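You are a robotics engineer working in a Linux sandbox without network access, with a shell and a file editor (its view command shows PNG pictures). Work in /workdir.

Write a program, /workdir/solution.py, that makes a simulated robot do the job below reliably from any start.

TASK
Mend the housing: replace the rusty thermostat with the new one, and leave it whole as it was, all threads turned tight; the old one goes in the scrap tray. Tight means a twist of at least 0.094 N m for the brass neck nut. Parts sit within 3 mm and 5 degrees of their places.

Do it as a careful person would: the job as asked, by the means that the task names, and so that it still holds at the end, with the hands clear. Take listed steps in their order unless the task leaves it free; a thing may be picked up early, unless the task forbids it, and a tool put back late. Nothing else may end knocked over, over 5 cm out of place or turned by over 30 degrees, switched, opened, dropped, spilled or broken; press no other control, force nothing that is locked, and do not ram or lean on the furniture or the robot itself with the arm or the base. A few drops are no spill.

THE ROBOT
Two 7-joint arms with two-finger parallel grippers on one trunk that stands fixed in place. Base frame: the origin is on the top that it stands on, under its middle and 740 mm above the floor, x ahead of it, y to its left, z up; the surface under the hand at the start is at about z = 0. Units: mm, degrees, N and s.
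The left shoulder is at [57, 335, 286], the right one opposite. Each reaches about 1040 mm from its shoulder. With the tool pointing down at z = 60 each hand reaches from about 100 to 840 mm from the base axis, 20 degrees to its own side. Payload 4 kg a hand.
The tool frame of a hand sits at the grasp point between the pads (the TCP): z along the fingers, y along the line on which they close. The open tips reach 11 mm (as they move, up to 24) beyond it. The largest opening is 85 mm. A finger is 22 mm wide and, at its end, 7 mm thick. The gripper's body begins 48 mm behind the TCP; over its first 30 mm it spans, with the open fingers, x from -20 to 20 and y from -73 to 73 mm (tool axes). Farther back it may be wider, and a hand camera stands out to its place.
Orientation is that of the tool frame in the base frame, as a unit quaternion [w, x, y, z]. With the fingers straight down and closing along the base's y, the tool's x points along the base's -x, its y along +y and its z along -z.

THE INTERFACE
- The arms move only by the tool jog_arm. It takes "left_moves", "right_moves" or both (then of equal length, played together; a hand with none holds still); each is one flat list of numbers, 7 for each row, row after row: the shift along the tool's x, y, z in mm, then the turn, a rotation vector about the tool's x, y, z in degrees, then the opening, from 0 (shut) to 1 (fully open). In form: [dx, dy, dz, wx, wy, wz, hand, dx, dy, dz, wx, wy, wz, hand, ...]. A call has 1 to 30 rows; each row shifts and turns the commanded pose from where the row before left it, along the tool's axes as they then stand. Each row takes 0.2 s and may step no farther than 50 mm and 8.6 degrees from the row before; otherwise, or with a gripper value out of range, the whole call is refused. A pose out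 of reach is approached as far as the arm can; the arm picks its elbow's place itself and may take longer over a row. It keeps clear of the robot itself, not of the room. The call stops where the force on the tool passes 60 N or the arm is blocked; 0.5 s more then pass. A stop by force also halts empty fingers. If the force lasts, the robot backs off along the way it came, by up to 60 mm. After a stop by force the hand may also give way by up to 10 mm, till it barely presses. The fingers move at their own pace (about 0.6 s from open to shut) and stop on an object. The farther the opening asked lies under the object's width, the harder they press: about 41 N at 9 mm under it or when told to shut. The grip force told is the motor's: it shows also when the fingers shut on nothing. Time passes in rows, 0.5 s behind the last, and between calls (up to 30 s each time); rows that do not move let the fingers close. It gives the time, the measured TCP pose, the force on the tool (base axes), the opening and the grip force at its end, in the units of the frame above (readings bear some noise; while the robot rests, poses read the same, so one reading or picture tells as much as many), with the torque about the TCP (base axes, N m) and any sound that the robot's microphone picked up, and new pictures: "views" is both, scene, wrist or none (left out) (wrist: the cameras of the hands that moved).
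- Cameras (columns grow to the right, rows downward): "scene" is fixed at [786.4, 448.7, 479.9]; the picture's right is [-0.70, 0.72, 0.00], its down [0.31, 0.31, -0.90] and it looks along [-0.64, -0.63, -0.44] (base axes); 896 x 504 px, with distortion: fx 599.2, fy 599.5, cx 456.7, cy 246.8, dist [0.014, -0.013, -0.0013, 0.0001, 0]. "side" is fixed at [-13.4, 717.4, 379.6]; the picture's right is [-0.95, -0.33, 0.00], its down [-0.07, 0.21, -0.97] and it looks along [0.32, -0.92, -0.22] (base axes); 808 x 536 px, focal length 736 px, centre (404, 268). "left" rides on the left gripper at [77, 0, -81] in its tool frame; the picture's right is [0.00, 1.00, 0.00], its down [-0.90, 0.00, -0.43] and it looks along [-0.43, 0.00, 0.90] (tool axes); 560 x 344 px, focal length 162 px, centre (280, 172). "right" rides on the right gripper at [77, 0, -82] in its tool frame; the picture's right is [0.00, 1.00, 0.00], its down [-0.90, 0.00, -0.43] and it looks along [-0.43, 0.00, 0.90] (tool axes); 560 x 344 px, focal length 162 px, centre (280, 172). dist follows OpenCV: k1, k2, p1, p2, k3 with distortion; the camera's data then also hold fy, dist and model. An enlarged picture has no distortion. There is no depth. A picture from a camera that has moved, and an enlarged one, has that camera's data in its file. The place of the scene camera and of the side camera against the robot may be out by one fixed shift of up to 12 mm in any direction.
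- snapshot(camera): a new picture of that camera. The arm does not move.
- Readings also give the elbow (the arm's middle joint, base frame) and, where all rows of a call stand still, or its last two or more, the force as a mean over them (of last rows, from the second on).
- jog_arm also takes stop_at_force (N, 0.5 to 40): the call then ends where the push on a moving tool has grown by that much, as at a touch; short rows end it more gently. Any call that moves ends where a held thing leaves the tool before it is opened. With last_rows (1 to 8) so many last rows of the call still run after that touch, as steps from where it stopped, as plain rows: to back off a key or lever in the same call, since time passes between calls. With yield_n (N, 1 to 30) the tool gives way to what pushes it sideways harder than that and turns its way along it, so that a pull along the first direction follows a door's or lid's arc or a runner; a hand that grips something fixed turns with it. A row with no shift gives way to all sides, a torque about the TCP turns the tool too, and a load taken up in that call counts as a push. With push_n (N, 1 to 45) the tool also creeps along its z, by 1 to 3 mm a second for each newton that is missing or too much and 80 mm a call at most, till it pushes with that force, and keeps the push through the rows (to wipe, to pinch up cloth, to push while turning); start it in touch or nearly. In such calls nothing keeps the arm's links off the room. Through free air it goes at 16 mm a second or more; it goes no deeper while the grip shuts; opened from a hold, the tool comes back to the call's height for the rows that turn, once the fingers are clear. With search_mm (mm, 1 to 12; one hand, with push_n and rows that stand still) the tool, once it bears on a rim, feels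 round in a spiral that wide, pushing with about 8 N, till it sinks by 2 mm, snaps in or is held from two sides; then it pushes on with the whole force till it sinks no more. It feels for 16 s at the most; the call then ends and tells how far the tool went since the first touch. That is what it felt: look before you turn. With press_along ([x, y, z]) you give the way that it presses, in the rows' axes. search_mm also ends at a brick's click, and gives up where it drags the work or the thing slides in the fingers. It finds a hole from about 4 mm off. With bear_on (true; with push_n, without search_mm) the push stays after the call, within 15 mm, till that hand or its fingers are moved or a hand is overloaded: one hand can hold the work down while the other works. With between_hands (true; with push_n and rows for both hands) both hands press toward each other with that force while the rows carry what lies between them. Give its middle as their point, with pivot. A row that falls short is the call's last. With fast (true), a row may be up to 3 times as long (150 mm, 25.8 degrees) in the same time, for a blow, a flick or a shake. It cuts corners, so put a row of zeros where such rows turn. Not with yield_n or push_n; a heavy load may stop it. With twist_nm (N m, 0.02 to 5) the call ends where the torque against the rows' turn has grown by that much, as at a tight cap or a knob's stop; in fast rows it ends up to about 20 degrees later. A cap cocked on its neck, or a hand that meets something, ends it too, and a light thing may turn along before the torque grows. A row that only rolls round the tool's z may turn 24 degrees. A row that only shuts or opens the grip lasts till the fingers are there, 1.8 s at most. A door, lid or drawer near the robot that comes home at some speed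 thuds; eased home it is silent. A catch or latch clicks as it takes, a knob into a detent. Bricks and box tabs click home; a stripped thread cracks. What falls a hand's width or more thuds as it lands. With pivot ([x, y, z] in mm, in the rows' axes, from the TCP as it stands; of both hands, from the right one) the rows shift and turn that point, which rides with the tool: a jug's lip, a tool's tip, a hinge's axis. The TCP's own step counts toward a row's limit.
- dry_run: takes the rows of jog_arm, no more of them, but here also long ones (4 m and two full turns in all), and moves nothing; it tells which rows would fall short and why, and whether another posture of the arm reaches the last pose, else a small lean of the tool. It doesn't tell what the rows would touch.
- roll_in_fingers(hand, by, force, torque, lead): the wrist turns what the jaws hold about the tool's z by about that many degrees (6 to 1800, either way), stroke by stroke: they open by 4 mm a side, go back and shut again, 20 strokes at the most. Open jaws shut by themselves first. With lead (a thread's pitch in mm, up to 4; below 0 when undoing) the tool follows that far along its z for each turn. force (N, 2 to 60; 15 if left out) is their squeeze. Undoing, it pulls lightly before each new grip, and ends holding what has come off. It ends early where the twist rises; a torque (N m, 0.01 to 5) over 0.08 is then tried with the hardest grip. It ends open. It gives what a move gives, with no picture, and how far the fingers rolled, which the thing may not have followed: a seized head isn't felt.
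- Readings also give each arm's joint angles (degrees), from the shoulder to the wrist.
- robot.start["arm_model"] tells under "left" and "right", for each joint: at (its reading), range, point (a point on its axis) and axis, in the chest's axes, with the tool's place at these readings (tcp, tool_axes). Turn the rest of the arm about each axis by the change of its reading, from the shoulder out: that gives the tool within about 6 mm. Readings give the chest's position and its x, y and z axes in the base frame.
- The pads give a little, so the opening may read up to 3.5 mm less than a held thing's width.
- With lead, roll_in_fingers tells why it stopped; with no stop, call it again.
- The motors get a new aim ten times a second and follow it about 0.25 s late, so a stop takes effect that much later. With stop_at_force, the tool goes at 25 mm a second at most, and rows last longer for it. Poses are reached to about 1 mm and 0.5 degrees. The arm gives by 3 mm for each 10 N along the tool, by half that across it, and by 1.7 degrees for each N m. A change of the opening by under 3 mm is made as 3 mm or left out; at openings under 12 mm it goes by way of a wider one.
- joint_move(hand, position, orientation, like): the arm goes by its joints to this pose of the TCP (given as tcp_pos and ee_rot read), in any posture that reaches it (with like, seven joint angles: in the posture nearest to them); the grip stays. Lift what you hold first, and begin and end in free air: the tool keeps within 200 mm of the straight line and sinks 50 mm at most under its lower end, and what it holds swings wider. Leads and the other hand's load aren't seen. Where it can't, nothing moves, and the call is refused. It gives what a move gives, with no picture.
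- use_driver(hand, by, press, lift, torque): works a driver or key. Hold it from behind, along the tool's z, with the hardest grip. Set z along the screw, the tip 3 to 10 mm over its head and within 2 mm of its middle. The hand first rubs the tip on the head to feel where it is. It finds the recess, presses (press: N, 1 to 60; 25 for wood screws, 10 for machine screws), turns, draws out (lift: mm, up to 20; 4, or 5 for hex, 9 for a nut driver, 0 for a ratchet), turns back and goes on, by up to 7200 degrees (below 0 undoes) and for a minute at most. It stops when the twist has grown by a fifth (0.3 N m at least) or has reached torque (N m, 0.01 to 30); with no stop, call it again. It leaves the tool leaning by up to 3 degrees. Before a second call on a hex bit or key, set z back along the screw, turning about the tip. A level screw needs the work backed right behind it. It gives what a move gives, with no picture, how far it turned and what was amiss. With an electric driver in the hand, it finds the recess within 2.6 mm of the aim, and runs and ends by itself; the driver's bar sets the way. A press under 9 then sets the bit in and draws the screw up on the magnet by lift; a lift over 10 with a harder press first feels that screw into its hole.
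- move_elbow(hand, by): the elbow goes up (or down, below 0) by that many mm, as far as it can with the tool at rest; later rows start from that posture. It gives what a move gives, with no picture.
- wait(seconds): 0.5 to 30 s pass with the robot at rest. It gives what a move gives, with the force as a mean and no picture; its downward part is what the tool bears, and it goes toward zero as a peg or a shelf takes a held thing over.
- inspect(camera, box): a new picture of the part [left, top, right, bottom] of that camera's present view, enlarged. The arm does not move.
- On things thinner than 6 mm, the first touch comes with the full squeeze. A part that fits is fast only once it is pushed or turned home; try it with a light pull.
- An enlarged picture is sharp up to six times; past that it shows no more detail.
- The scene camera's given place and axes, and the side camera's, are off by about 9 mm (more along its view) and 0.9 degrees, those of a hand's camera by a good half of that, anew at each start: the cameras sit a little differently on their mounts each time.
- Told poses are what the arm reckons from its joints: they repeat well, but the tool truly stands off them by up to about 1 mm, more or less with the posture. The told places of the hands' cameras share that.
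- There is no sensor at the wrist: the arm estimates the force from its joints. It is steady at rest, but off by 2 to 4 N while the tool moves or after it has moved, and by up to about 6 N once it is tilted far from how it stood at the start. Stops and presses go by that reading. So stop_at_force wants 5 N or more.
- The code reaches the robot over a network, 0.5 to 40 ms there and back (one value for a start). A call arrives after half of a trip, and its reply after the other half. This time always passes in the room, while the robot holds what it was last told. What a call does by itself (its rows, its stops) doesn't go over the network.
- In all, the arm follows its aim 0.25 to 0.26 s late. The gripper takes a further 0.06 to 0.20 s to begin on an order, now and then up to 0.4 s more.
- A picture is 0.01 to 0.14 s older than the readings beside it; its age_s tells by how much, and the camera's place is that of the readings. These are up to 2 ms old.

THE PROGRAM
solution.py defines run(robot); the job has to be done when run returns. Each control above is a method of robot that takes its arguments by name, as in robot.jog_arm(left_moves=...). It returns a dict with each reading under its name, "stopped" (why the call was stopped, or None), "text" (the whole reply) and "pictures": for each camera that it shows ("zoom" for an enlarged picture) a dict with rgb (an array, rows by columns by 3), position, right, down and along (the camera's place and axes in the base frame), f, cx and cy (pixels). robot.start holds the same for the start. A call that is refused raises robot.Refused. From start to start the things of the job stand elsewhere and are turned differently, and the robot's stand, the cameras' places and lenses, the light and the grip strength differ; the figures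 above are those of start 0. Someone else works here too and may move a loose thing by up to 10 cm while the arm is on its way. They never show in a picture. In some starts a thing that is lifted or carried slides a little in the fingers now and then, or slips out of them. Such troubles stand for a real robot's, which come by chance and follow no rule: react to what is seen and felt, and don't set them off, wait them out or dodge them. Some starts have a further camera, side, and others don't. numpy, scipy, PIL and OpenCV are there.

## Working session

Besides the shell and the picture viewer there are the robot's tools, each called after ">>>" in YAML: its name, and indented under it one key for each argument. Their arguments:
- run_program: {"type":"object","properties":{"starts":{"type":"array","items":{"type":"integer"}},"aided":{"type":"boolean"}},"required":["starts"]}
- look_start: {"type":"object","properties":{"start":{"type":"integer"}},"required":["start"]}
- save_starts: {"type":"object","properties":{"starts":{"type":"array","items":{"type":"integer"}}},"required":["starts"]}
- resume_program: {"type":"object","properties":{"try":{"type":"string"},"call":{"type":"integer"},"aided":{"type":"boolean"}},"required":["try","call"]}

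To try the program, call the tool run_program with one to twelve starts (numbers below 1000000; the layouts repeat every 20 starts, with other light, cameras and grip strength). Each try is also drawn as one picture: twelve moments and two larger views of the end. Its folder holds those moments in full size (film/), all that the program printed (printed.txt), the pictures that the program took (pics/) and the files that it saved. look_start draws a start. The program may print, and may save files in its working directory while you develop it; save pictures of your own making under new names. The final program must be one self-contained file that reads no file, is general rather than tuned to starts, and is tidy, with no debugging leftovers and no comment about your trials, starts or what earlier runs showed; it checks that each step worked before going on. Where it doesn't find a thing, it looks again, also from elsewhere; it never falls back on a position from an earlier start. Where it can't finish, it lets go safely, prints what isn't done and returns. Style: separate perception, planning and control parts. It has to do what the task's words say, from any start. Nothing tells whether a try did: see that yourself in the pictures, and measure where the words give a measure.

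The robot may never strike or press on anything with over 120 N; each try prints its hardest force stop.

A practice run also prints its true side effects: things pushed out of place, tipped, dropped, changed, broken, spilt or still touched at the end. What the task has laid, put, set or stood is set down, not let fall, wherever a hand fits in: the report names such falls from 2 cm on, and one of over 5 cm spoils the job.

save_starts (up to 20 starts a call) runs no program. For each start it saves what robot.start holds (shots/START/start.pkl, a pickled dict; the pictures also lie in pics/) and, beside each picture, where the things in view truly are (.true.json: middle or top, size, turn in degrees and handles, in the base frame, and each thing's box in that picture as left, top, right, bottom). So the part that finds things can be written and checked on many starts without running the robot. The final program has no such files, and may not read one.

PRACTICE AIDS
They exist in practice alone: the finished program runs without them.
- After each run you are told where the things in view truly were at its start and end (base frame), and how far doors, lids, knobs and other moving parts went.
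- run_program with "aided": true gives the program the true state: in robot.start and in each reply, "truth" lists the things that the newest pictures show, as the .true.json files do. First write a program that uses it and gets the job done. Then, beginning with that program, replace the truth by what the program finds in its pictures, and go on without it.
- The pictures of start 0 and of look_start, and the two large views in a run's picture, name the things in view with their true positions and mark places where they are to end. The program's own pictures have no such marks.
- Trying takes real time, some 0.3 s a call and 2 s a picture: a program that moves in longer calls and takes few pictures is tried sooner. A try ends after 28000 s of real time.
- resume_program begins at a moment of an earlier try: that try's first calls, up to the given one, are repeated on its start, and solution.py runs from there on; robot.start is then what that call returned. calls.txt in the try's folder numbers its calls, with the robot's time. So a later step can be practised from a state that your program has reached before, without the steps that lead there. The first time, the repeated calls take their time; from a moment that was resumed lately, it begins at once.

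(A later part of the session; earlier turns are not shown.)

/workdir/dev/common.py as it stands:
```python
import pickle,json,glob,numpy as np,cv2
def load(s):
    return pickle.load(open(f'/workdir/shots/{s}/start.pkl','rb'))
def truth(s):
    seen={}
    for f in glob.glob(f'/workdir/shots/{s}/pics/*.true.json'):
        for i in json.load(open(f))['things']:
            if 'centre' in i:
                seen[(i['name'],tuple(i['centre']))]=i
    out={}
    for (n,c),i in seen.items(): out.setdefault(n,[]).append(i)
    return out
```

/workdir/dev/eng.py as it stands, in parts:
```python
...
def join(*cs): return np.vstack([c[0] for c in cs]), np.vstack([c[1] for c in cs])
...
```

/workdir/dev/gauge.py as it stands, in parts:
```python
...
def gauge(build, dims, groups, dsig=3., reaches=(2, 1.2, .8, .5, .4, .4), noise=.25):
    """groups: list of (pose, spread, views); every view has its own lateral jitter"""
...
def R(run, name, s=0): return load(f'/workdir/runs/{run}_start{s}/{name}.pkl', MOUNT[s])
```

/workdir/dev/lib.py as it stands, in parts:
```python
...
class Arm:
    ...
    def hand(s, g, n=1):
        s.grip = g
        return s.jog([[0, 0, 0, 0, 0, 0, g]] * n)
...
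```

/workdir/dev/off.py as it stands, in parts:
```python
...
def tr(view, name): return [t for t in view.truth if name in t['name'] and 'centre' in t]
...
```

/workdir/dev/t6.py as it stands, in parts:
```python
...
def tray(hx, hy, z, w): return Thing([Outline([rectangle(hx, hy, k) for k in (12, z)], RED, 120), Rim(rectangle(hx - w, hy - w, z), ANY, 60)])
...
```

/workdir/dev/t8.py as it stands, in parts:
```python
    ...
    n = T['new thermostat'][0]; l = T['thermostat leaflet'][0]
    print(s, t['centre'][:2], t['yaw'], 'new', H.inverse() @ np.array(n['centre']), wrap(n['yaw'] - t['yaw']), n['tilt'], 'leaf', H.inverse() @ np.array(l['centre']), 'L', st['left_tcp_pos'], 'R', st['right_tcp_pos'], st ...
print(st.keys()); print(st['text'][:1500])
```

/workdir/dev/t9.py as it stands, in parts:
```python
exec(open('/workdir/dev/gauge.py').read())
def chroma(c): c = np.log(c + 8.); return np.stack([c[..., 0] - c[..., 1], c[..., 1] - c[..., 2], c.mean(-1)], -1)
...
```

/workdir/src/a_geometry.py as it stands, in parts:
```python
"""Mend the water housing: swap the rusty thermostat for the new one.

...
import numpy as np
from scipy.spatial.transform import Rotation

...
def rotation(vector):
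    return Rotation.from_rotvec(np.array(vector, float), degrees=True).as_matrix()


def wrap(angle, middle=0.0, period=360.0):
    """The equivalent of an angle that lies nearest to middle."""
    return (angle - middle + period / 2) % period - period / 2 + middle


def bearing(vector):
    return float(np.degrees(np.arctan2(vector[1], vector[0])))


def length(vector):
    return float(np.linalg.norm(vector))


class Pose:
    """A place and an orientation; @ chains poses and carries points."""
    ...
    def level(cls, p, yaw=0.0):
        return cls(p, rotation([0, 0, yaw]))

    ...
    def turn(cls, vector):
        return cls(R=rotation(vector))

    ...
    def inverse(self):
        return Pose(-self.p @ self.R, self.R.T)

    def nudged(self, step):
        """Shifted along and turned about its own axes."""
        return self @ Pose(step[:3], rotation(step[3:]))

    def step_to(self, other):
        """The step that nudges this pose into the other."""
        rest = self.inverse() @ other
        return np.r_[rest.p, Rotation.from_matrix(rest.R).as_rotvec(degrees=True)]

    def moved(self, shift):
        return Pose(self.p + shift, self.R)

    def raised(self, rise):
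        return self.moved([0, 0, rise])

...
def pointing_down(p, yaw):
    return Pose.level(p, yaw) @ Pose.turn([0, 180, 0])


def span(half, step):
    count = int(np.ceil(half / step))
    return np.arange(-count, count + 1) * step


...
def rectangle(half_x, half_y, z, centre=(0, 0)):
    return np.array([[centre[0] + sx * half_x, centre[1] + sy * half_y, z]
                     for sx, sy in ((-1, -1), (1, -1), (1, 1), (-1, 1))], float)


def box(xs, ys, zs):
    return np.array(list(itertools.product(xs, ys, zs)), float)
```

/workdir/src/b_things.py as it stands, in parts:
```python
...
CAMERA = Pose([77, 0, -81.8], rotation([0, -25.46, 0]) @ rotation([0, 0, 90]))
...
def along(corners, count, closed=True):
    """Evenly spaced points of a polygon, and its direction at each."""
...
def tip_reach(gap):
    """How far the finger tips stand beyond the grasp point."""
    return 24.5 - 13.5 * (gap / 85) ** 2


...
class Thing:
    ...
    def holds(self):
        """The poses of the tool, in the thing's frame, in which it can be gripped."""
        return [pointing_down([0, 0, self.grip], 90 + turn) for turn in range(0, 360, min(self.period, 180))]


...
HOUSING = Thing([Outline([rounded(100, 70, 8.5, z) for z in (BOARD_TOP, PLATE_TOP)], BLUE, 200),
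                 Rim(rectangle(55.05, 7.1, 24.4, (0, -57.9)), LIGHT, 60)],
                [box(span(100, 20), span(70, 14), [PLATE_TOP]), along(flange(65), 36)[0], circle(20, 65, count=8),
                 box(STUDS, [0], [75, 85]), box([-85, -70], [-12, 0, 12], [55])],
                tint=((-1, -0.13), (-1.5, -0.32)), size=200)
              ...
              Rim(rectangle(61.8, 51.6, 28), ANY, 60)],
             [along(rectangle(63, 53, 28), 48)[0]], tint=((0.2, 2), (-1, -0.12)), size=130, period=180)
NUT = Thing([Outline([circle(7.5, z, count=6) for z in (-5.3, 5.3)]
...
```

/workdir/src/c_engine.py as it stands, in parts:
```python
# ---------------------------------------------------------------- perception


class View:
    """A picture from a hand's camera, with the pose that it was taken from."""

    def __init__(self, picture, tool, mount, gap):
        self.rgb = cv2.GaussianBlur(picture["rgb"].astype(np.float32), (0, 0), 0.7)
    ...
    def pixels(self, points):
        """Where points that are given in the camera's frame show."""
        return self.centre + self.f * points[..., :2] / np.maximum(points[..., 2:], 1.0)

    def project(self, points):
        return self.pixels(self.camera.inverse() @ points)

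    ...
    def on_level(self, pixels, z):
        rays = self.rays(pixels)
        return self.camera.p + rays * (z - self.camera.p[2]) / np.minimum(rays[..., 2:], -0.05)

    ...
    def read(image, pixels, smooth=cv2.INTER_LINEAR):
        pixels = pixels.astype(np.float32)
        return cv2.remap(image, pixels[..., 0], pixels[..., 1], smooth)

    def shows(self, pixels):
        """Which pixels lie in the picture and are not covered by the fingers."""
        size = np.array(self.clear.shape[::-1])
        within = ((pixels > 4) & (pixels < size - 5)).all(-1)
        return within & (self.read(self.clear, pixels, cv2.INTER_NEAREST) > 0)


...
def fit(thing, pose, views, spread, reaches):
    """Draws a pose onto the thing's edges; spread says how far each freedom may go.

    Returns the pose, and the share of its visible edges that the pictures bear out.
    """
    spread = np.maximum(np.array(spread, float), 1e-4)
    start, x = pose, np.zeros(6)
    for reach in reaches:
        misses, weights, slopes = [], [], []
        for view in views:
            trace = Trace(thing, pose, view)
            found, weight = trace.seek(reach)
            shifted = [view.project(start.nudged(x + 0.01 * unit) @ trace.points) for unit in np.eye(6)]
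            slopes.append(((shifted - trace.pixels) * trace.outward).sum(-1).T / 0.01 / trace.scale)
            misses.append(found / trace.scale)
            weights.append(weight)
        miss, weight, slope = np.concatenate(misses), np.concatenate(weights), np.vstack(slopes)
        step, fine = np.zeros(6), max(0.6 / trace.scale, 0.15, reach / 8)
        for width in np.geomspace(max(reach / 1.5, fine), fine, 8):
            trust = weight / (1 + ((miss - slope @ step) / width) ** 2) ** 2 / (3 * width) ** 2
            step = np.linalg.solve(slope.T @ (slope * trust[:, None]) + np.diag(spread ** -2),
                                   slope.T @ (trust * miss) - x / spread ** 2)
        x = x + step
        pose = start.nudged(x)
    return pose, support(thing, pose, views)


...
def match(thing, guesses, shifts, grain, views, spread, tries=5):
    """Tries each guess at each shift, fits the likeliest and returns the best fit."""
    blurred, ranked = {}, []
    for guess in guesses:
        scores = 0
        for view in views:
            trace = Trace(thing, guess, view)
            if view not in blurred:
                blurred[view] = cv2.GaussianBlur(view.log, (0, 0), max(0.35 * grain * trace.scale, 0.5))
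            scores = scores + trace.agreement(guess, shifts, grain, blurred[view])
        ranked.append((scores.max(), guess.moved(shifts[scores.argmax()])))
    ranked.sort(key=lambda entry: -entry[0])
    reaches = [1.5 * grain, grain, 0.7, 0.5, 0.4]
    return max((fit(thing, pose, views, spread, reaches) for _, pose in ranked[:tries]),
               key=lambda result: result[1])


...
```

```bash
cd /workdir && sed -i 's/OLD_THERMOSTAT = thermostat(.*/OLD_THERMOSTAT = thermostat(((0.11, 0.28), (-0.17, 0.05)))/; s/tint=((0.2, 2), (-1, -0.12))/tint=((0.22, 2), (-1, -0.12))/' src/b_things.py && python - <<'EOF'
e = open('/workdir/src/c_engine.py').read()
e = e.replace("reaches = [1.5 * grain, grain, 0.7, 0.5, 0.4]", "reaches = [*np.geomspace(1.5 * grain, 0.5, 6), 0.4]")
open('/workdir/src/c_engine.py', 'w').write(e)
EOF
cat > src/d_find.py <<'EOF'


def recognise(thing, guess, views, loose, turn=180, rise=2.0, tilt=4.0):
    """The thing's pose, if it shows within loose mm and turn degrees of the guess; else None."""
    grain = max(loose / 7, thing.size / 60, 0.7)
    turns = span(min(turn, thing.period / 2), min(np.degrees(5 * grain / thing.size), 12))
    guesses = [guess @ Pose.level((0, 0, 0), angle) for angle in turns]
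    shifts = box(span(loose, grain), span(loose, grain), [0])
    pose, quality = match(thing, guesses, shifts, grain, views, [grain * 2, grain * 2, rise, tilt, tilt, 10], 6)
    return pose if quality > SURE else None


def recognise_held(thing, held, view):
    """The pose of a thing in the tool's frame: as last known, unless the view speaks against that."""
    guess = view.tool @ held
    pose, quality = fit(thing, guess, [view], [0.6, 1.5, 0.4, 1, 0.5, 1], [2, 1.4, 1, 0.7, 0.5, 0.4])
    guesses = [guess @ Pose.turn([pitch, 0, 0]) for pitch in span(18, 6)]
    shifts = box([0], span(8, 1), span(8, 1)) @ guess.R.T
    slid, slid_quality = match(thing, guesses, shifts, 1.0, [view], [0.6, 2, 2, 6, 0.5, 2])
    if slid_quality > quality + 0.06:
        pose, quality = slid, slid_quality
    return view.tool.inverse() @ pose if quality > SURE_HELD else None


class Chart:
    """A view redrawn as if from straight above, on the level and along the axes of a frame."""

    STEP = 2.0

    def __init__(self, view, frame, half_x, half_y):
        xs, ys = span(half_x, self.STEP), span(half_y, self.STEP)
        self.points = (frame @ box(xs, ys, [0])).reshape(len(xs), len(ys), 3)
        self.pixels = view.project(self.points)
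        self.shown = view.shows(self.pixels)
        self.log = view.read(view.log, self.pixels)
        self.tint = self.log[..., :2] - self.log[..., 1:]

    def blurred(self, image, width):
        return cv2.GaussianBlur(image.astype(np.float32), (0, 0), width / self.STEP)

    def patches(self, thing, wood):
        """The pixels at which something of the thing's colour and size shows, likeliest first."""
        low, high = np.transpose(thing.tint) + wood
        mask = self.shown & ((self.tint > low) & (self.tint < high)).all(-1)
        score = self.blurred(mask, thing.size / 4) - self.blurred(mask, thing.size / 1.6)
        around = np.ones([int(thing.size / 2 / self.STEP) * 2 + 1] * 2, np.uint8)
        peaks = (score == cv2.dilate(score, around)) & (score > 0.05) & self.shown
        return self.pixels[peaks][np.argsort(-score[peaks])]

    def commonest_tint(self):
        return np.median(self.tint[self.shown], axis=0)

    def clutter(self, wood):
        """The points that are not seen to be bare wood."""
        tinted = (abs(self.tint - wood) > [0.1, 0.16]).any(-1)
        brightness = self.log.mean(-1)
        edged = abs(brightness - self.blurred(brightness, 5)) > 0.12
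        return self.points[self.blurred(tinted | edged | ~self.shown, 2) > 0.5]
EOF
python - <<'EOF'
e = open('/workdir/src/c_engine.py').read()
e = e.replace('''perception


class View:''', '''perception

SURE, SURE_HELD = 0.55, 0.45    # share of a thing's edges that must show for it to count as seen
USUAL_WOOD = np.array([0.13, 0.26])


class View:''')
open('/workdir/src/c_engine.py', 'w').write(e)
EOF
cat > dev/t10.py <<'EOF'
exec(open('/workdir/dev/gauge.py').read())
import common, time
_m = match
def match(*a, **k):
    global Q
    r = _m(*a, **k); Q = r[1]; return r
for s in range(20):
    st = common.load(s); T = truth(s); t = T['water housing'][0]; H = Pose.level([*t['centre'][:2], 0], t['yaw'])
    for side in ('left', 'right'):
        q = st[side + '_ee_rot']; tool = Pose(st[side + '_tcp_pos'], Rotation.from_quat([*q[1:], q[0]]).as_matrix())
        v = View(st['pictures'][side], tool, CAMERA, 85); t0 = time.time()
        out = []
        for px in Chart(v, Pose([450, 0, 23]), 400, 550).patches(HOUSING, USUAL_WOOD)[:4]:
            g = Pose(v.on_level(px, 23) - [0, 0, 23]); p = recognise(HOUSING, g, [v], 45, rise=6, tilt=.7)
            out.append(f'{length(g.p - H.p):4.0f} q{Q:.2f} ' + (str(H.step_to(p)[[0, 1, 2, 5]].round(0)) if p else ''))
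        print(s, side[0], '%.1fs' % (time.time() - t0), ' | '.join(out))
EOF
python dev/t10.py
```

```text
0 l 1.2s   54 q0.96 [ 7. -0.  4. -1.] |  364 q0.22  |  434 q0.20 
0 r 1.2s   61 q0.51  |  340 q0.33  |  515 q0.23 
1 l 1.2s   35 q0.95 [-2. -7.  3. -0.] |  352 q0.24  |  448 q0.17 
1 r 1.2s   58 q0.99 [-0.  7. -5.  0.] |  347 q0.31  |  567 q0.41 
2 l 1.2s   64 q0.86 [-7. -1. -3.  0.] |  355 q0.36  |  474 q0.18 
2 r 1.2s   69 q0.53  |  343 q0.36  |  463 q0.15 
3 l 1.3s   24 q0.96 [ 5. -1.  7.  1.] |  363 q0.28  |  461 q0.17 
3 r 1.3s   29 q0.93 [-6. -6.  4.  0.] |  520 q0.22  |  325 q0.36 
4 l 1.6s   16 q0.87 [12.  1. -1.  1.] |  463 q0.23  |  362 q0.21  |  695 q0.23 
4 r 1.2s   48 q0.96 [-1.  3. -3.  1.] |  333 q0.34  |  549 q0.32 
5 l 1.6s  518 q0.42  |   55 q0.62 [ 3. -8. -5. -0.] |  337 q0.23  |  400 q0.18 
5 r 1.3s   60 q0.88 [-4. -6.  1. -1.] |  349 q0.45  |  514 q0.20 
6 l 1.2s   60 q0.57 [-14.   1.  -2.  -0.] |  362 q0.24  |  463 q0.22 
6 r 1.3s   66 q0.83 [ 3.  1. -8. -0.] |  327 q0.32  |  489 q0.24 
7 l 1.3s   43 q0.91 [ 6. -8.  7. -0.] |  352 q0.31  |  451 q0.22 
7 r 1.2s   56 q0.98 [ 6. -0.  4.  0.] |  335 q0.33  |  481 q0.21 
8 l 1.2s   55 q0.95 [-0. -1.  4.  0.] |  434 q0.26  |  393 q0.24 
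8 r 0.8s   54 q0.62 [ 12. -10.   2.   0.] |  360 q0.34 
9 l 1.5s  517 q0.52  |   61 q0.73 [-0.  7. -3.  0.] |  409 q0.19  |  350 q0.32 
9 r 1.2s   70 q0.54  |  364 q0.42  |  599 q0.49 
10 l 1.5s  518 q0.58 [  -7. -526.    0.   -0.] |   40 q0.74 [-6. -1.  1. -0.] |  575 q0.29  |  333 q0.26 
10 r 1.8s   30 q0.91 [-2.  0.  4. -0.] |  391 q0.37  |  589 q0.41  |  645 q0.25 
11 l 1.3s   54 q1.00 [-0. -0. -1.  0.] |  361 q0.20  |  412 q0.25 
11 r 1.3s   65 q0.62 [21. -4.  7. -0.] |  341 q0.35  |  562 q0.22 
12 l 1.6s   47 q0.98 [ 3.  2.  2. -0.] |  362 q0.21  |  447 q0.20  |  634 q0.23 
12 r 1.2s   63 q0.55 [20. -3. -3.  0.] |  329 q0.37  |  538 q0.31 
13 l 1.2s   44 q0.98 [3. 2. 2. 0.] |  366 q0.23  |  445 q0.25 
13 r 1.2s   56 q0.73 [ 5. 10. -0. -0.] |  340 q0.36  |  522 q0.31 
14 l 1.6s  518 q0.58 [ -60. -517.    1.   -0.] |   51 q0.75 [-0.  7. -1.  0.] |  353 q0.25  |  401 q0.29 
14 r 1.6s  394 q0.38  |   58 q0.57 [-14.   1.   2.   0.] |  590 q0.46  |  646 q0.30 
15 l 1.2s   65 q0.79 [-2. -3. -5. -0.] |  344 q0.22  |  446 q0.16 
15 r 1.2s   63 q0.94 [-1.  5. -2. -0.] |  331 q0.30  |  483 q0.19 
16 l 1.2s   59 q0.92 [ 0. -3. -0.  0.] |  362 q0.16  |  478 q0.15 
16 r 1.2s   50 q0.42  |  336 q0.38  |  474 q0.21 
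17 l 1.2s   45 q0.97 [-4.  2. -3.  0.] |  349 q0.27  |  471 q0.22 
17 r 1.2s   52 q0.84 [-3. -3.  4.  0.] |  334 q0.27  |  574 q0.24 
18 l 1.2s   58 q0.91 [-1. -6.  2.  0.] |  310 q0.38  |  494 q0.16 
18 r 1.2s   63 q0.61 [ 27. -26.   0. -90.] |  591 q0.21  |  303 q0.33 
19 l 1.5s  517 q0.51  |   64 q0.77 [-7.  2.  8.  0.] |  344 q0.34  |  437 q0.21 
19 r 1.2s   67 q0.49  |  591 q0.40  |  368 q0.53 
```

```bash
cd /workdir && python - <<'EOF'
e = open('/workdir/src/d_find.py').read()
e = e.replace("self.blurred(mask, thing.size / 4) - self.blurred(mask, thing.size / 1.6)", "self.blurred(mask, thing.size / 3) - self.blurred(mask, thing.size / 1.3)")
e = e.replace("turn=180, rise=2.0, tilt=4.0):", "turn=180, rise=2.0, tilt=4.0, sure=SURE):").replace("quality > SURE else", "quality > sure else")
e = e.replace("(score > 0.05)", "(score > 0.04)")
open('/workdir/src/d_find.py', 'w').write(e)
EOF
sed -i 's/\[v\], 45, rise=6, tilt=.7/[v], 65, rise=6, tilt=.7, sure=.75/' dev/t10.py; python dev/t10.py | cut -c1-110
cat > dev/t11.py <<'EOF'
exec(open('/workdir/dev/gauge.py').read())
import time
rng = np.random.default_rng(0)
_m = match
def match(*a, **k):
    global Q
    r = _m(*a, **k); Q = r[1]; return r
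def T(v, name, i=0): t = tr(v, name)[i]; return Pose.level(t['centre'], t['yaw'])
def test(tag, thing, P, v, loose, **k):
    g = Pose.level(P.p + [*rng.uniform(-.8, .8, 2) * loose, 0], rng.uniform(0, 360)); t0 = time.time()
    p = recognise(thing, g, [v], loose, sure=0, **k); q = Q; dt = time.time() - t0
    g = g.moved([*(rng.choice([-1, 1], 2) * (loose * 2 + thing.size * .3)), 0]); recognise(thing, g, [v], loose, sure=0, **k)
    print(f'{tag:14s} q{q:.2f} false{Q:.2f} {dt:.1f}s', p.p - P.p, f'yaw {wrap(p.yaw - P.yaw, 0, thing.period):.1f} tilt {p.tilt:.1f}')
for s in (0, 6, 9, 17, 22, 35, 53):
    for n in ('tfar', 't0', 't1', 't2'):
        v = R('011', n, s); test(f'{s} {n}', NEW_THERMOSTAT, T(v, 'new th'), v, 15)
for s in (0, 6, 9, 22, 35):
    for k in (1, -1):
        v = R('011', f'n{k}', s); test(f'{s} n{k}', NUT, HP[s] @ Pose([55 * k, 0, 81.5]), v, 8, rise=1, tilt=2)
    v = R('011', 'h1', s); test(f'{s} neck', NECK, HP[s].raised(75), v, 15)
for run, n in (('014', 'o_laid'), ('014', 'o_over'), ('013', 's0'), ('013', 's2')):
    v = R(run, n); test(n, OLD_THERMOSTAT, T(v, 'rusty'), v, 15)
for n in ('b_over', 'b_down'): test(n, NUT, Pose.level([242, -117, 18.5], -30), R('015', n), 8, rise=1, tilt=2)
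test('k_laid', NECK, Pose.level([207, -206, 22], -90), R('013', 'k_laid'), 15)
for run, n, th in (('014', 'o_lift', OLD_THERMOSTAT), ('014', 'o_tray', OLD_THERMOSTAT), ('014', 't_lift', NEW_THERMOSTAT), ('014', 't_above', NEW_THERMOSTAT), ('014', 'n_above', NECK), ('013', 'k_lift2', NECK), ('015', 'b_lift', NUT), ('015', 'b_above', NUT), ('010', 'n1_off', NUT), ('010', 'n-1_off', NUT)):
    v = R(run, n); h0 = th.holds()[0].inverse(); h = recognise_held(th, h0, v)
    print(n, 'q', round(Q, 2), h0.step_to(h) if h else None)
EOF
python dev/t11.py
```

```text
0 l 1.0s   41 q0.96 [ 7. -0.  4. -1.] |  368 q0.21  |  439 q0.26 
0 r 1.0s   46 q0.85 [ 1. -2.  7. -0.] |  344 q0.34  |  532 q0.41 
1 l 1.0s   21 q0.95 [-2. -7.  3. -0.] |  353 q0.35  |  453 q0.22 
1 r 1.0s   35 q0.99 [-0.  7. -5.  0.] |  353 q0.31  |  568 q0.26 
2 l 1.0s   39 q0.85 [-7. -1. -3.  0.] |  347 q0.36  |  479 q0.24 
2 r 0.7s   54 q0.89 [ 5.  2. -4.  0.] |  344 q0.38 
3 l 1.0s   12 q0.96 [ 5. -1.  7.  1.] |  363 q0.36  |  467 q0.22 
3 r 1.0s   25 q0.93 [-6. -6.  4.  0.] |  333 q0.35  |  524 q0.39 
4 l 1.3s   13 q0.87 [12.  1. -1.  1.] |  385 q0.18  |  463 q0.31  |  697 q0.23 
4 r 1.0s   29 q0.97 [-1.  3. -3.  1.] |  340 q0.34  |  533 q0.41 
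5 l 1.3s  517 q0.51  |   43 q0.66  |  343 q0.25  |  402 q0.32 
5 r 1.0s   50 q0.88 [-4. -6.  1. -1.] |  339 q0.47  |  537 q0.24 
6 l 1.0s   47 q0.94 [ 3.  1. -2. -0.] |  359 q0.26  |  470 q0.20 
6 r 1.1s   50 q0.84 [ 3.  1. -8. -0.] |  334 q0.31  |  501 q0.38 
7 l 1.1s   19 q0.91 [ 6. -8.  7. -0.] |  351 q0.36  |  457 q0.22 
7 r 1.0s   44 q0.98 [ 6. -0.  4.  0.] |  339 q0.32  |  485 q0.34 
8 l 1.0s   41 q0.95 [-0. -1.  4.  0.] |  403 q0.26  |  433 q0.24 
8 r 0.7s   33 q0.99 [ -5. -10.   2.   0.] |  363 q0.33 
9 l 1.3s  517 q0.64  |   50 q0.72  |  411 q0.23  |  350 q0.32 
9 r 1.0s   60 q0.91 [-4.  1.  0. -0.] |  343 q0.46  |  600 q0.49 
10 l 1.3s  518 q0.54  |   31 q0.74  |  338 q0.32  |  391 q0.21 
10 r 1.3s    9 q0.91 [-2.  0.  4. -0.] |  376 q0.36  |  590 q0.42  |  638 q0.24 
11 l 1.0s   46 q1.00 [ 0. -0. -2.  0.] |  373 q0.23  |  412 q0.32 
11 r 1.0s   44 q0.99 [ 5. -4.  8. -0.] |  343 q0.35  |  555 q0.41 
12 l 1.0s   39 q0.98 [ 3.  2.  3. -0.] |  371 q0.23  |  452 q0.22 
12 r 1.0s   44 q0.93 [ 2. -3. -5. -0.] |  332 q0.37  |  514 q0.39 
13 l 1.0s   38 q0.98 [3. 2. 2. 0.] |  373 q0.22  |  453 q0.26 
13 r 1.1s   48 q0.73  |  345 q0.35  |  527 q0.39 
14 l 1.4s  518 q0.56  |   42 q0.75 [-0.  7. -1.  0.] |  362 q0.29  |  401 q0.29 
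14 r 1.3s  376 q0.38  |   41 q0.94 [3. 1. 3. 0.] |  591 q0.46  |  638 q0.30 
15 l 1.0s   52 q0.78 [-2. -3. -6. -0.] |  351 q0.28  |  447 q0.19 
15 r 1.0s   52 q0.94 [-1.  5. -2. -0.] |  334 q0.29  |  488 q0.33 
16 l 0.7s   46 q0.92 [ 0. -3. -0.  0.] |  368 q0.19 
16 r 0.7s   32 q0.96 [-9. -8. 15.  1.] |  338 q0.38 
17 l 1.0s   34 q0.97 [-4.  2. -3.  0.] |  350 q0.35  |  474 q0.21 
17 r 1.0s   34 q0.85 [-3. -3.  3.  0.] |  339 q0.27  |  546 q0.44 
18 l 1.0s   34 q0.91 [-1. -6.  2.  0.] |  309 q0.37  |  495 q0.22 
18 r 1.0s   53 q0.91 [-3.  4.  2. -0.] |  305 q0.42  |  592 q0.31 
19 l 1.3s  518 q0.56  |   47 q0.77 [-7.  2.  8.  0.] |  342 q0.34  |  440 q0.25 
19 r 1.0s  591 q0.40  |   54 q0.85 [-3.  3.  1. -0.] |  357 q0.53 
0 tfar         q0.97 false0.03 0.2s [-1.18 -0.26  0.02] yaw -0.4 tilt 0.3
0 t0           q0.92 false0.01 0.2s [-1.04 -0.22  0.05] yaw -0.4 tilt 0.4
0 t1           q0.93 false0.13 0.2s [-0.96  0.27 -0.11] yaw -0.2 tilt 0.4
0 t2           q0.82 false0.08 0.2s [-1.15  0.08 -0.21] yaw -0.2 tilt 0.3
6 tfar         q0.90 false0.12 0.2s [-0.55 -0.05 -0.11] yaw -0.1 tilt 6.6
6 t0           q0.91 false0.22 0.2s [-0.32  0.65 -0.35] yaw -0.0 tilt 6.7
6 t1           q0.87 false0.16 0.2s [-0.61  0.52 -0.11] yaw -0.1 tilt 6.7
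6 t2           q0.88 false0.17 0.2s [-0.35  0.31 -0.07] yaw 0.1 tilt 6.6
9 tfar         q0.84 false0.17 0.2s [ 0.47  0.2  -0.18] yaw -0.4 tilt 0.1
9 t0           q0.89 false0.08 0.2s [ 0.05  0.18 -0.24] yaw -0.6 tilt 0.2
9 t1           q0.81 false0.07 0.2s [ 0.11 -0.05  0.08] yaw -0.3 tilt 0.1
9 t2           q0.87 false0.10 0.2s [ 0.02  0.12 -0.29] yaw -0.5 tilt 0.1
17 tfar        q0.89 false0.17 0.2s [ 1.83 -0.04  0.32] yaw 0.0 tilt 6.9
17 t0          q0.92 false0.01 0.2s [1.37 0.65 0.03] yaw 0.1 tilt 6.9
17 t1          q0.76 false0.15 0.2s [1.3  0.58 0.12] yaw -66.1 tilt 6.7
17 t2          q0.88 false0.19 0.2s [1.33 0.27 0.16] yaw 0.1 tilt 6.8
22 tfar        q0.94 false0.03 0.2s [-0.52  0.06  0.12] yaw 0.2 tilt 0.3
22 t0          q0.89 false0.07 0.2s [-0.41  0.04 -0.08] yaw 0.2 tilt 0.2
22 t1          q0.93 false0.15 0.2s [-0.35  0.21 -0.21] yaw 0.3 tilt 0.1
22 t2          q0.82 false0.11 0.2s [-0.22 -0.06 -0.18] yaw 0.3 tilt 0.1
35 tfar        q0.92 false0.18 0.2s [ 0.79 -1.17  0.44] yaw 0.2 tilt 0.1
35 t0          q0.90 false0.07 0.2s [-0.18 -0.97 -0.07] yaw 0.2 tilt 0.2
35 t1          q0.86 false0.12 0.2s [ 0.43 -1.07  0.29] yaw 0.1 tilt 0.2
35 t2          q0.88 false0.07 0.2s [ 0.67 -1.39  0.27] yaw 0.2 tilt 0.3
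53 tfar        q0.89 false0.03 0.2s [-0.05 -0.12  0.23] yaw -0.2 tilt 0.1
53 t0          q0.91 false0.11 0.2s [-0.23  0.01  0.02] yaw -0.2 tilt 0.0
53 t1          q0.89 false0.07 0.2s [-0.22  0.01  0.06] yaw -0.3 tilt 0.1
53 t2          q0.87 false0.07 0.2s [-0.28  0.07  0.03] yaw -0.2 tilt 0.2
0 n1           q0.91 false0.09 0.1s [0.82 0.36 0.08] yaw 0.2 tilt 0.1
0 n-1          q0.92 false0.17 0.1s [-0.04  0.23 -0.12] yaw -0.1 tilt 0.4
0 neck         q0.66 false0.20 0.6s [ 0.01  0.36 -0.23] yaw -0.3 tilt 0.4
6 n1           q0.92 false0.20 0.1s [ 0.08  0.38 -0.03] yaw 0.5 tilt 0.2
6 n-1          q0.92 false0.14 0.1s [0.05 0.4  0.  ] yaw 0.0 tilt 0.2
6 neck         q0.65 false0.35 0.6s [ 0.43  0.12 -0.51] yaw -0.3 tilt 0.3
9 n1           q0.89 false0.22 0.1s [-0.59 -0.03 -0.04] yaw 0.2 tilt 0.1
9 n-1          q0.95 false0.31 0.1s [-0.53 -0.02 -0.03] yaw -0.2 tilt 0.2
9 neck         q0.63 false0.25 0.6s [ 0.06  0.44 -0.28] yaw 0.5 tilt 0.3
22 n1          q0.91 false0.37 0.1s [0.22 0.07 0.02] yaw 0.4 tilt 0.3
22 n-1         q0.92 false0.06 0.1s [0.16 0.04 0.07] yaw 0.1 tilt 0.3
22 neck        q0.66 false0.38 0.6s [ 0.55  0.1  -0.61] yaw -0.4 tilt 0.4
35 n1          q0.91 false0.35 0.1s [0.06 0.3  0.13] yaw -0.4 tilt 0.0
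35 n-1         q0.90 false0.12 0.1s [-0.06  0.33  0.3 ] yaw -0.0 tilt 0.2
35 neck        q0.65 false0.22 0.6s [-0.08  0.22 -0.05] yaw -0.1 tilt 0.3
o_laid         q0.83 false0.17 0.2s [-0.65 -0.3   0.5 ] yaw -0.6 tilt 0.7
o_over         q0.76 false0.12 0.2s [-0.63  0.24  0.93] yaw -0.4 tilt 0.4
s0             q0.70 false0.22 0.2s [-0.51  0.36  0.5 ] yaw -0.4 tilt 0.3
s2             q0.76 false0.14 0.2s [-0.71  0.21  0.18] yaw -0.3 tilt 0.4
b_over         q0.99 false0.13 0.1s [-0.92  0.92  0.23] yaw -1.0 tilt 0.1
b_down         q0.90 false0.17 0.1s [-1.05  1.04  0.23] yaw -0.6 tilt 0.2
k_laid         q0.75 false0.29 0.6s [-0.84  0.37  0.06] yaw -0.3 tilt 0.7
o_lift q 0.78 [-0.   -1.2   0.91 -0.29 -0.07 -0.45]
o_tray q 0.74 [ 0.01 -0.93  0.16 -0.63 -0.02 -0.16]
t_lift q 0.82 [-0.24  0.39 -0.04 -0.28  0.12 -0.18]
t_above q 0.79 [-0.27  0.35  0.01 -0.32  0.1  -0.19]
n_above q 0.75 [ 0.11  0.75  2.12 -0.49 -0.2  -0.2 ]
k_lift2 q 0.73 [ 0.03  0.06  0.06  0.17 -0.01 -0.19]
b_lift q 0.61 [ 0.01  1.09  0.15 -0.16  0.01 -0.  ]
b_above q 0.96 [-0.03  1.13  0.12 -0.14 -0.    0.01]
n1_off q 0.86 [-0.   -0.04  0.01 -0.   -0.01 -0.01]
n-1_off q 0.95 [ 0.03  0.16 -0.06 -0.07 -0.01 -0.01]
```

```bash
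cd /workdir && python - <<'EOF'
e = open('/workdir/src/d_find.py').read()
i = e.index("    grain = max(loose / 7"); j = e.index("def recognise_held")
e = e[:i] + '''    finest = max(thing.size / 60, 0.7)
    best = (guess, 0.0)
    for reach, grain in ((loose, max(loose / 7, finest)), (finest, finest)):
        turns = span(min(turn, thing.period / 2), min(np.degrees(5 * grain / thing.size), 12))
        guesses = [best[0] @ Pose.level((0, 0, 0), angle) for angle in turns]
        shifts = box(span(reach, grain), span(reach, grain), [0])
        found = match(thing, guesses, shifts, grain, views, [2 * grain, 2 * grain, rise, tilt, tilt, 10])
        best = found if found[1] > best[1] + 0.02 else best
    return best[0] if best[1] > sure else None


''' + e[j:]
open('/workdir/src/d_find.py', 'w').write(e)
EOF
sed -i 's/SURE, SURE_HELD = 0.55, 0.45/SURE, SURE_HELD = 0.52, 0.45/' src/c_engine.py
sed -i 's/^from scipy.spatial.transform import Rotation/from scipy.spatial import cKDTree\nfrom scipy.spatial.transform import Rotation/' src/a_geometry.py
cat > src/e_plan.py <<'EOF'
# ---------------------------------------------------------------- planning

OUTWARD = {"left": 1, "right": -1}
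ROOM = 12.0         # kept between the hand and everything else
LOW_THINGS = 46.0   # nothing that the program has no model of stands higher
CRUISE = 400.0      # a height at which the hand is above everything


class Item:
    def __init__(self, name, thing):
        self.name, self.thing, self.pose = name, thing, None

    def __str__(self):
        return "the " + self.name


class Bench:
    """What is known of where things are."""

    def __init__(self):
        self.housing, self.tray = Item("housing", HOUSING), Item("scrap tray", TRAY)
        self.neck = Item("outlet neck", NECK)
        self.old, self.new = Item("rusty thermostat", OLD_THERMOSTAT), Item("new thermostat", NEW_THERMOSTAT)
        self.nuts = [Item("first nut", NUT), Item("second nut", NUT)]
        self.items = [self.housing, self.tray, self.neck, self.old, self.new, *self.nuts]
        self.board, self.wood, self.clutter = None, USUAL_WOOD, None

    def furnish(self, housing):
        """Takes the board and the fitted parts to be where the housing's pose puts them."""
        self.housing.pose, self.board = housing, housing @ BOARD
        self.neck.pose, self.old.pose = housing.raised(NECK_SEAT), housing.raised(THERMOSTAT_SEAT)
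        for nut, stud in zip(self.nuts, STUDS):
            nut.pose = self.on_stud(stud, NUT_SEAT)

    def on_stud(self, stud, z, yaw=0.0):
        return Pose.level(self.housing.pose @ [stud, 0, z], yaw)

    def stud_under(self, pose):
        """The stud that a nut in this pose sits on, if any."""
        for stud in STUDS:
            if length((pose.p - self.on_stud(stud, 0).p)[:2]) < 2.5 and pose.p[2] < THREAD_START + 1.5:
                return stud
        return None

    def obstacles(self, *without):
        """Points on everything that stands up from the board, the leaflet behind it included."""
        clouds = [item.pose @ item.thing.bulk for item in self.items if item.pose and item not in without]
        if self.board:
            leaflet = box(span(320, 16), [163], np.arange(0, 280, 12))
            leaflet[:, 1] += 0.4 * leaflet[:, 2]
            clouds += [self.board @ leaflet, self.board @ box([-304, 304], span(140, 10), [40])]
        return np.vstack([np.zeros((0, 3)), *clouds])

    def resting(self, view, pixel, rise):
        """The point on a line of sight that lies rise above whatever it is over."""
        surfaces = [(self.housing.pose, 100, 70, PLATE_TOP), (self.tray.pose, 62, 52, BOARD_TOP + 4),
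                    (self.board, 310, 150, BOARD_TOP)]
        for frame, half_x, half_y, z in surfaces:
            point = view.on_level(pixel, z + rise)
            if frame and (abs(frame.inverse() @ point)[:2] < [half_x, half_y]).all():
                return point
        return view.on_level(pixel, rise)


def shoulder(side):
    return np.array([57, 335 * OUTWARD[side], 286.0])


def easy_yaw(side, point):
    """The tool's heading at which the wrist is in the middle of its roll."""
    return bearing(point - shoulder(side)) + 165 * OUTWARD[side]


def roll(side, pose):
    return wrap(pose.yaw - easy_yaw(side, pose.p))


def strain(side, pose):
    """How awkward a pose is for an arm: 0 when easy, infinite when out of reach."""
    stretch = length(pose @ [0, 0, -309.5] - shoulder(side))
    margins = [(718 - stretch) / 50, (length((pose.p - shoulder(side))[:2]) - 245) / 50,
               (150 - abs(roll(side, pose))) / 50]
    return 10 * sum(max(1 - margin, 0) ** 2 for margin in margins) if min(margins) > 0 else np.inf


def reaches(side, point):
    return np.isfinite(strain(side, pointing_down(point, easy_yaw(side, point))))


def hand_boxes(gap, load=None):
    """Corners of boxes, in the tool's frame, that cover the hand and the points of its load."""
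    tip, half = tip_reach(gap), gap / 2
    boxes = [([-11, -half - 8, -48], [11, half + 8, tip]), ([-14, -half - 16, -48], [14, half + 16, tip - 8]),
             ([-20, -half - 30, -48], [20, half + 30, tip - 34]), ([-22, -62 - gap / 8, -80], [22, 62 + gap / 8, -48]),
             ([-55, -45, -330], [45, 45, -78]), ([40, -28, -150], [102, 28, -70])]
    if load is not None:
        boxes.append((load.min(0), load.max(0)))
    return np.array(boxes, float)


def clearance(pose, boxes, cloud):
    points = (pose.inverse() @ cloud)[:, None]
    outside = np.maximum(np.maximum(boxes[:, 0] - points, points - boxes[:, 1]), 0)
    return np.sqrt((outside ** 2).sum(-1).min(initial=1e6))


def hardship(side, pose, boxes, cloud):
    """What speaks against a pose: an awkward arm, and lack of room."""
    return strain(side, pose) + 60 * max(1 - clearance(pose, boxes, cloud) / ROOM, 0) ** 2


def line(start, goal, stride, turn=8.0):
    """Poses along the straight way to a goal."""
    step = start.step_to(goal)
    count = int(max(np.ceil(length(step[:3]) / stride), np.ceil(length(step[3:]) / turn), 1))
    return [start.nudged(step * (i + 1) / count) for i in range(count)]


def sweep(side, start, goal, stride):
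    """Poses along an arc round the shoulder, which keeps the arm within its reach and its roll."""
    def terms(pose):
        away = pose.p - shoulder(side)
        lean = pointing_down(pose.p, pose.yaw).step_to(pose)[3:]
        return np.r_[length(away[:2]), bearing(away), pose.p[2], easy_yaw(side, pose.p) + roll(side, pose), lean]

    first, change = terms(start), terms(goal) - terms(start)
    way = length([change[0], (first[0] + max(change[0], 0)) * np.radians(change[1]), change[2]])
    count = int(max(np.ceil(way / stride), np.ceil((abs(change[3]) + length(change[4:])) / 8), 1))
    poses = []
    for i in range(count + 1):
        radius, angle, z, yaw, *lean = first + change * i / count
        poses.append(pointing_down(Pose.level([*shoulder(side)[:2], z], angle) @ [radius, 0, 0], yaw) @ Pose.turn(lean))
    return poses


def route(side, start, goal, boxes, cloud, stride):
    """Up, across at the least height that clears everything, and down again."""
    height = max(start.p[2], goal.p[2], LOW_THINGS + ROOM + boxes[:, 1, 2].max())
    while True:
        across = sweep(side, start.raised(height - start.p[2]), goal.raised(height - goal.p[2]), stride)
        if height > CRUISE or min(clearance(pose, boxes, cloud) for pose in across) > ROOM - 2:
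            return line(start, across[0], stride) + across + line(across[-1], goal, stride / 2)
        height += 8


def stroke_middle(side, housing, stud):
    """The tool's heading at mid-stroke on a nut: the fingers close square to the way to the spout."""
    inward = housing.yaw + bearing(MOUTH.p - [stud, 0, 0])
    place = housing @ [stud, 0, NUT_SEAT + NUT.grip]
    return min((inward, inward + 180), key=lambda yaw: (yaw != inward) + max(
        strain(side, pointing_down(place, yaw + end)) for end in (-40, 40)))


def free_spots(bench, item, start):
    """Poses on bare board for an item, with what speaks against each; the best come first."""
    thing, board = item.thing, bench.board
    others = [other.pose @ other.thing.bulk for other in bench.items if other.pose and other is not item]
    taken = cKDTree(np.vstack([bench.clutter, board @ along(rectangle(298, 150, 0), 300)[0], *others])[:, :2])
    places = board @ box(span(270, 15), span(120, 15), [BOARD_TOP + thing.foot])
    places = places[(abs(bench.housing.pose.inverse() @ places)[:, :2] > [100, 70]).any(1)]
    spots = []
    for turn in range(0, thing.period, 30 if thing is NUT else 90):
        ground = np.vstack([thing.bulk, [0, 0, 0]]) @ rotation([0, 0, board.yaw + turn]).T
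        room = taken.query((places[:, None] + ground)[..., :2])[0].min(1)
        costs = np.maximum(30 - room, 0) + 0.08 * np.linalg.norm((places - start)[:, :2], axis=1)
        if bench.new.pose and thing is NECK:
            costs += 0.3 * np.maximum(150 - np.linalg.norm((places - bench.new.pose.p)[:, :2], axis=1), 0)
        spots += [(cost, Pose.level(place, board.yaw + turn)) for cost, place in zip(costs[room > 6], places[room > 6])]
    return sorted(spots, key=lambda spot: spot[0])
EOF
cat > src/f_hand.py <<'EOF'
# ---------------------------------------------------------------- control

OPEN, SHUT = 85.0, 0.0


class Mishap(Exception):
    """A step went wrong."""


class Hand:
    """One arm with its gripper and camera.  pose is what it measures, aim what it was told."""

    def __init__(self, robot, side):
        self.robot, self.side = robot, side
        self.mount = CAMERA
        self.note(robot.start)
        self.aim, self.opening = self.pose, min(self.gap, OPEN)

    def note(self, reply):
        w, x, y, z = reply[self.side + "_ee_rot"]
        self.pose = Pose(reply[self.side + "_tcp_pos"], Rotation.from_quat([x, y, z, w]).as_matrix())
        self.gap = reply[self.side + "_finger_gap"]
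        self.twist = reply[self.side + "_torque"][2]
        self.joints = reply[self.side + "_joint angles"]
        self.stopped = reply["stopped"]

    def play(self, rows, **options):
        """Runs through rows of a pose and an opening; False if the arm was stopped on the way."""
        for first in range(0, len(rows), 30):
            numbers = []
            for pose, self.opening in rows[first:first + 30]:
                step = np.round(self.aim.step_to(pose), 1)
                self.aim = self.aim.nudged(step)
                numbers += [*step.tolist(), self.opening / OPEN]
            self.note(self.robot.jog_arm(**{self.side + "_moves": numbers}, **options))
            if self.stopped:
                self.aim = self.pose
                return False
        return True

    def work(self, rows):
        """Plays rows that must run to their end."""
        if not self.play(rows) or length(self.pose.p - self.aim.p) > 8:
            self.aim = self.pose
            raise Mishap(f"the {self.side} hand did not get where it was sent")

    def fly(self, poses, opening=None):
        """Moves through free air, where the measured pose can correct the aim's drift."""
        self.work([(pose, self.opening if opening is None else opening) for pose in poses])
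        self.aim = self.aim.nudged(0.4 * self.aim.step_to(self.pose))

    def creep(self, goal, force, stride=3.0):
        """Goes straight toward a goal until it touches something; returns how far short it ended."""
        start = self.aim
        if self.play([(pose, self.opening) for pose in line(start, goal, stride)], stop_at_force=force):
            return 0.0
        way = goal.p - start.p
        short = (goal.p - self.pose.p) @ way / max(length(way), 1e-6)
        self.aim = goal.moved(-short * way / max(length(way), 1e-6))
        return short

    def jaws(self, opening):
        self.work([(self.aim, opening)])

    def rise(self, height):
        self.work([(pose, self.opening) for pose in line(self.aim, self.aim.raised(height), 10)])

    def feel_for_hole(self):
        """Presses lightly and spirals until what it holds sinks in."""
        self.play([(self.aim, self.opening)] * 3, push_n=8, search_mm=4)
        self.aim = self.pose

    def mean_twist(self, readings=5):
        twists = []
        for _ in range(readings):
            self.note(self.robot.wait(seconds=0.5))
            twists.append(self.twist)
        return np.mean(twists)

    def unwind(self, pose):
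        """Goes to a pose in the arm's plain posture, the elbow over the way to the hand."""
        x, y, z, w = Rotation.from_matrix(pose.R).as_quat().tolist()
        heading, mirror = bearing(pose.p - shoulder(self.side)), OUTWARD[self.side]
        like = [-mirror * heading, 5, 0, 87, 0, 90, mirror * wrap(180 + heading - pose.yaw)]
        self.note(self.robot.joint_move(hand=self.side, position=pose.p.tolist(), orientation=[w, x, y, z], like=like))
        self.aim = self.pose

    def look(self, point=None, radius=0.0):
        """A view from the hand's camera: all of it, or enlarged round a point."""
        if point is None:
            picture = self.robot.snapshot(camera=self.side)["pictures"][self.side]
        else:
            full = self.robot.start["pictures"][self.side]
            size = np.array(full["rgb"].shape[1::-1])
            seen = (self.pose @ self.mount).inverse() @ point
            depth = max(seen[2], 30.0)
            half = size / size[1] * np.clip(full["f"] * radius * length(seen) / depth ** 2, size[1] / 12, size[1] / 2)
            middle = np.clip([full["cx"], full["cy"]] + full["f"] * seen[:2] / depth, half, size - half)
            corners = np.round([*(middle - half), *(middle + half)]).astype(int).tolist()
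            picture = self.robot.inspect(camera=self.side, box=corners)["pictures"]["zoom"]
        return View(picture, self.pose, self.mount, self.gap)
EOF
python dev/t11.py | grep -E "^17|neck|k_laid|^o_"
```

```text
17 tfar        q0.90 false0.18 0.3s [ 1.83 -0.04  0.32] yaw 0.0 tilt 6.9
17 t0          q0.92 false0.00 0.3s [1.37 0.65 0.03] yaw 0.1 tilt 6.9
17 t1          q0.94 false0.18 0.3s [1.29 0.58 0.11] yaw 0.1 tilt 6.8
17 t2          q0.88 false0.21 0.3s [1.33 0.27 0.16] yaw 0.1 tilt 6.8
0 neck         q0.66 false0.22 0.8s [ 0.01  0.36 -0.23] yaw -0.3 tilt 0.4
6 neck         q0.65 false0.39 0.8s [ 0.43  0.12 -0.51] yaw -0.3 tilt 0.3
9 neck         q0.63 false0.28 0.9s [ 0.06  0.44 -0.28] yaw 0.5 tilt 0.3
22 neck        q0.66 false0.38 0.7s [ 0.55  0.1  -0.61] yaw -0.4 tilt 0.4
35 neck        q0.65 false0.25 0.7s [-0.08  0.22 -0.05] yaw -0.1 tilt 0.3
o_laid         q0.83 false0.20 0.2s [-0.65 -0.3   0.5 ] yaw -0.6 tilt 0.7
o_over         q0.76 false0.12 0.3s [-0.63  0.24  0.93] yaw -0.4 tilt 0.4
k_laid         q0.75 false0.28 0.8s [-0.84  0.37  0.06] yaw -0.3 tilt 0.7
o_lift q 0.78 [-0.   -1.2   0.91 -0.29 -0.07 -0.45]
o_tray q 0.74 [ 0.01 -0.93  0.16 -0.63 -0.02 -0.16]
```

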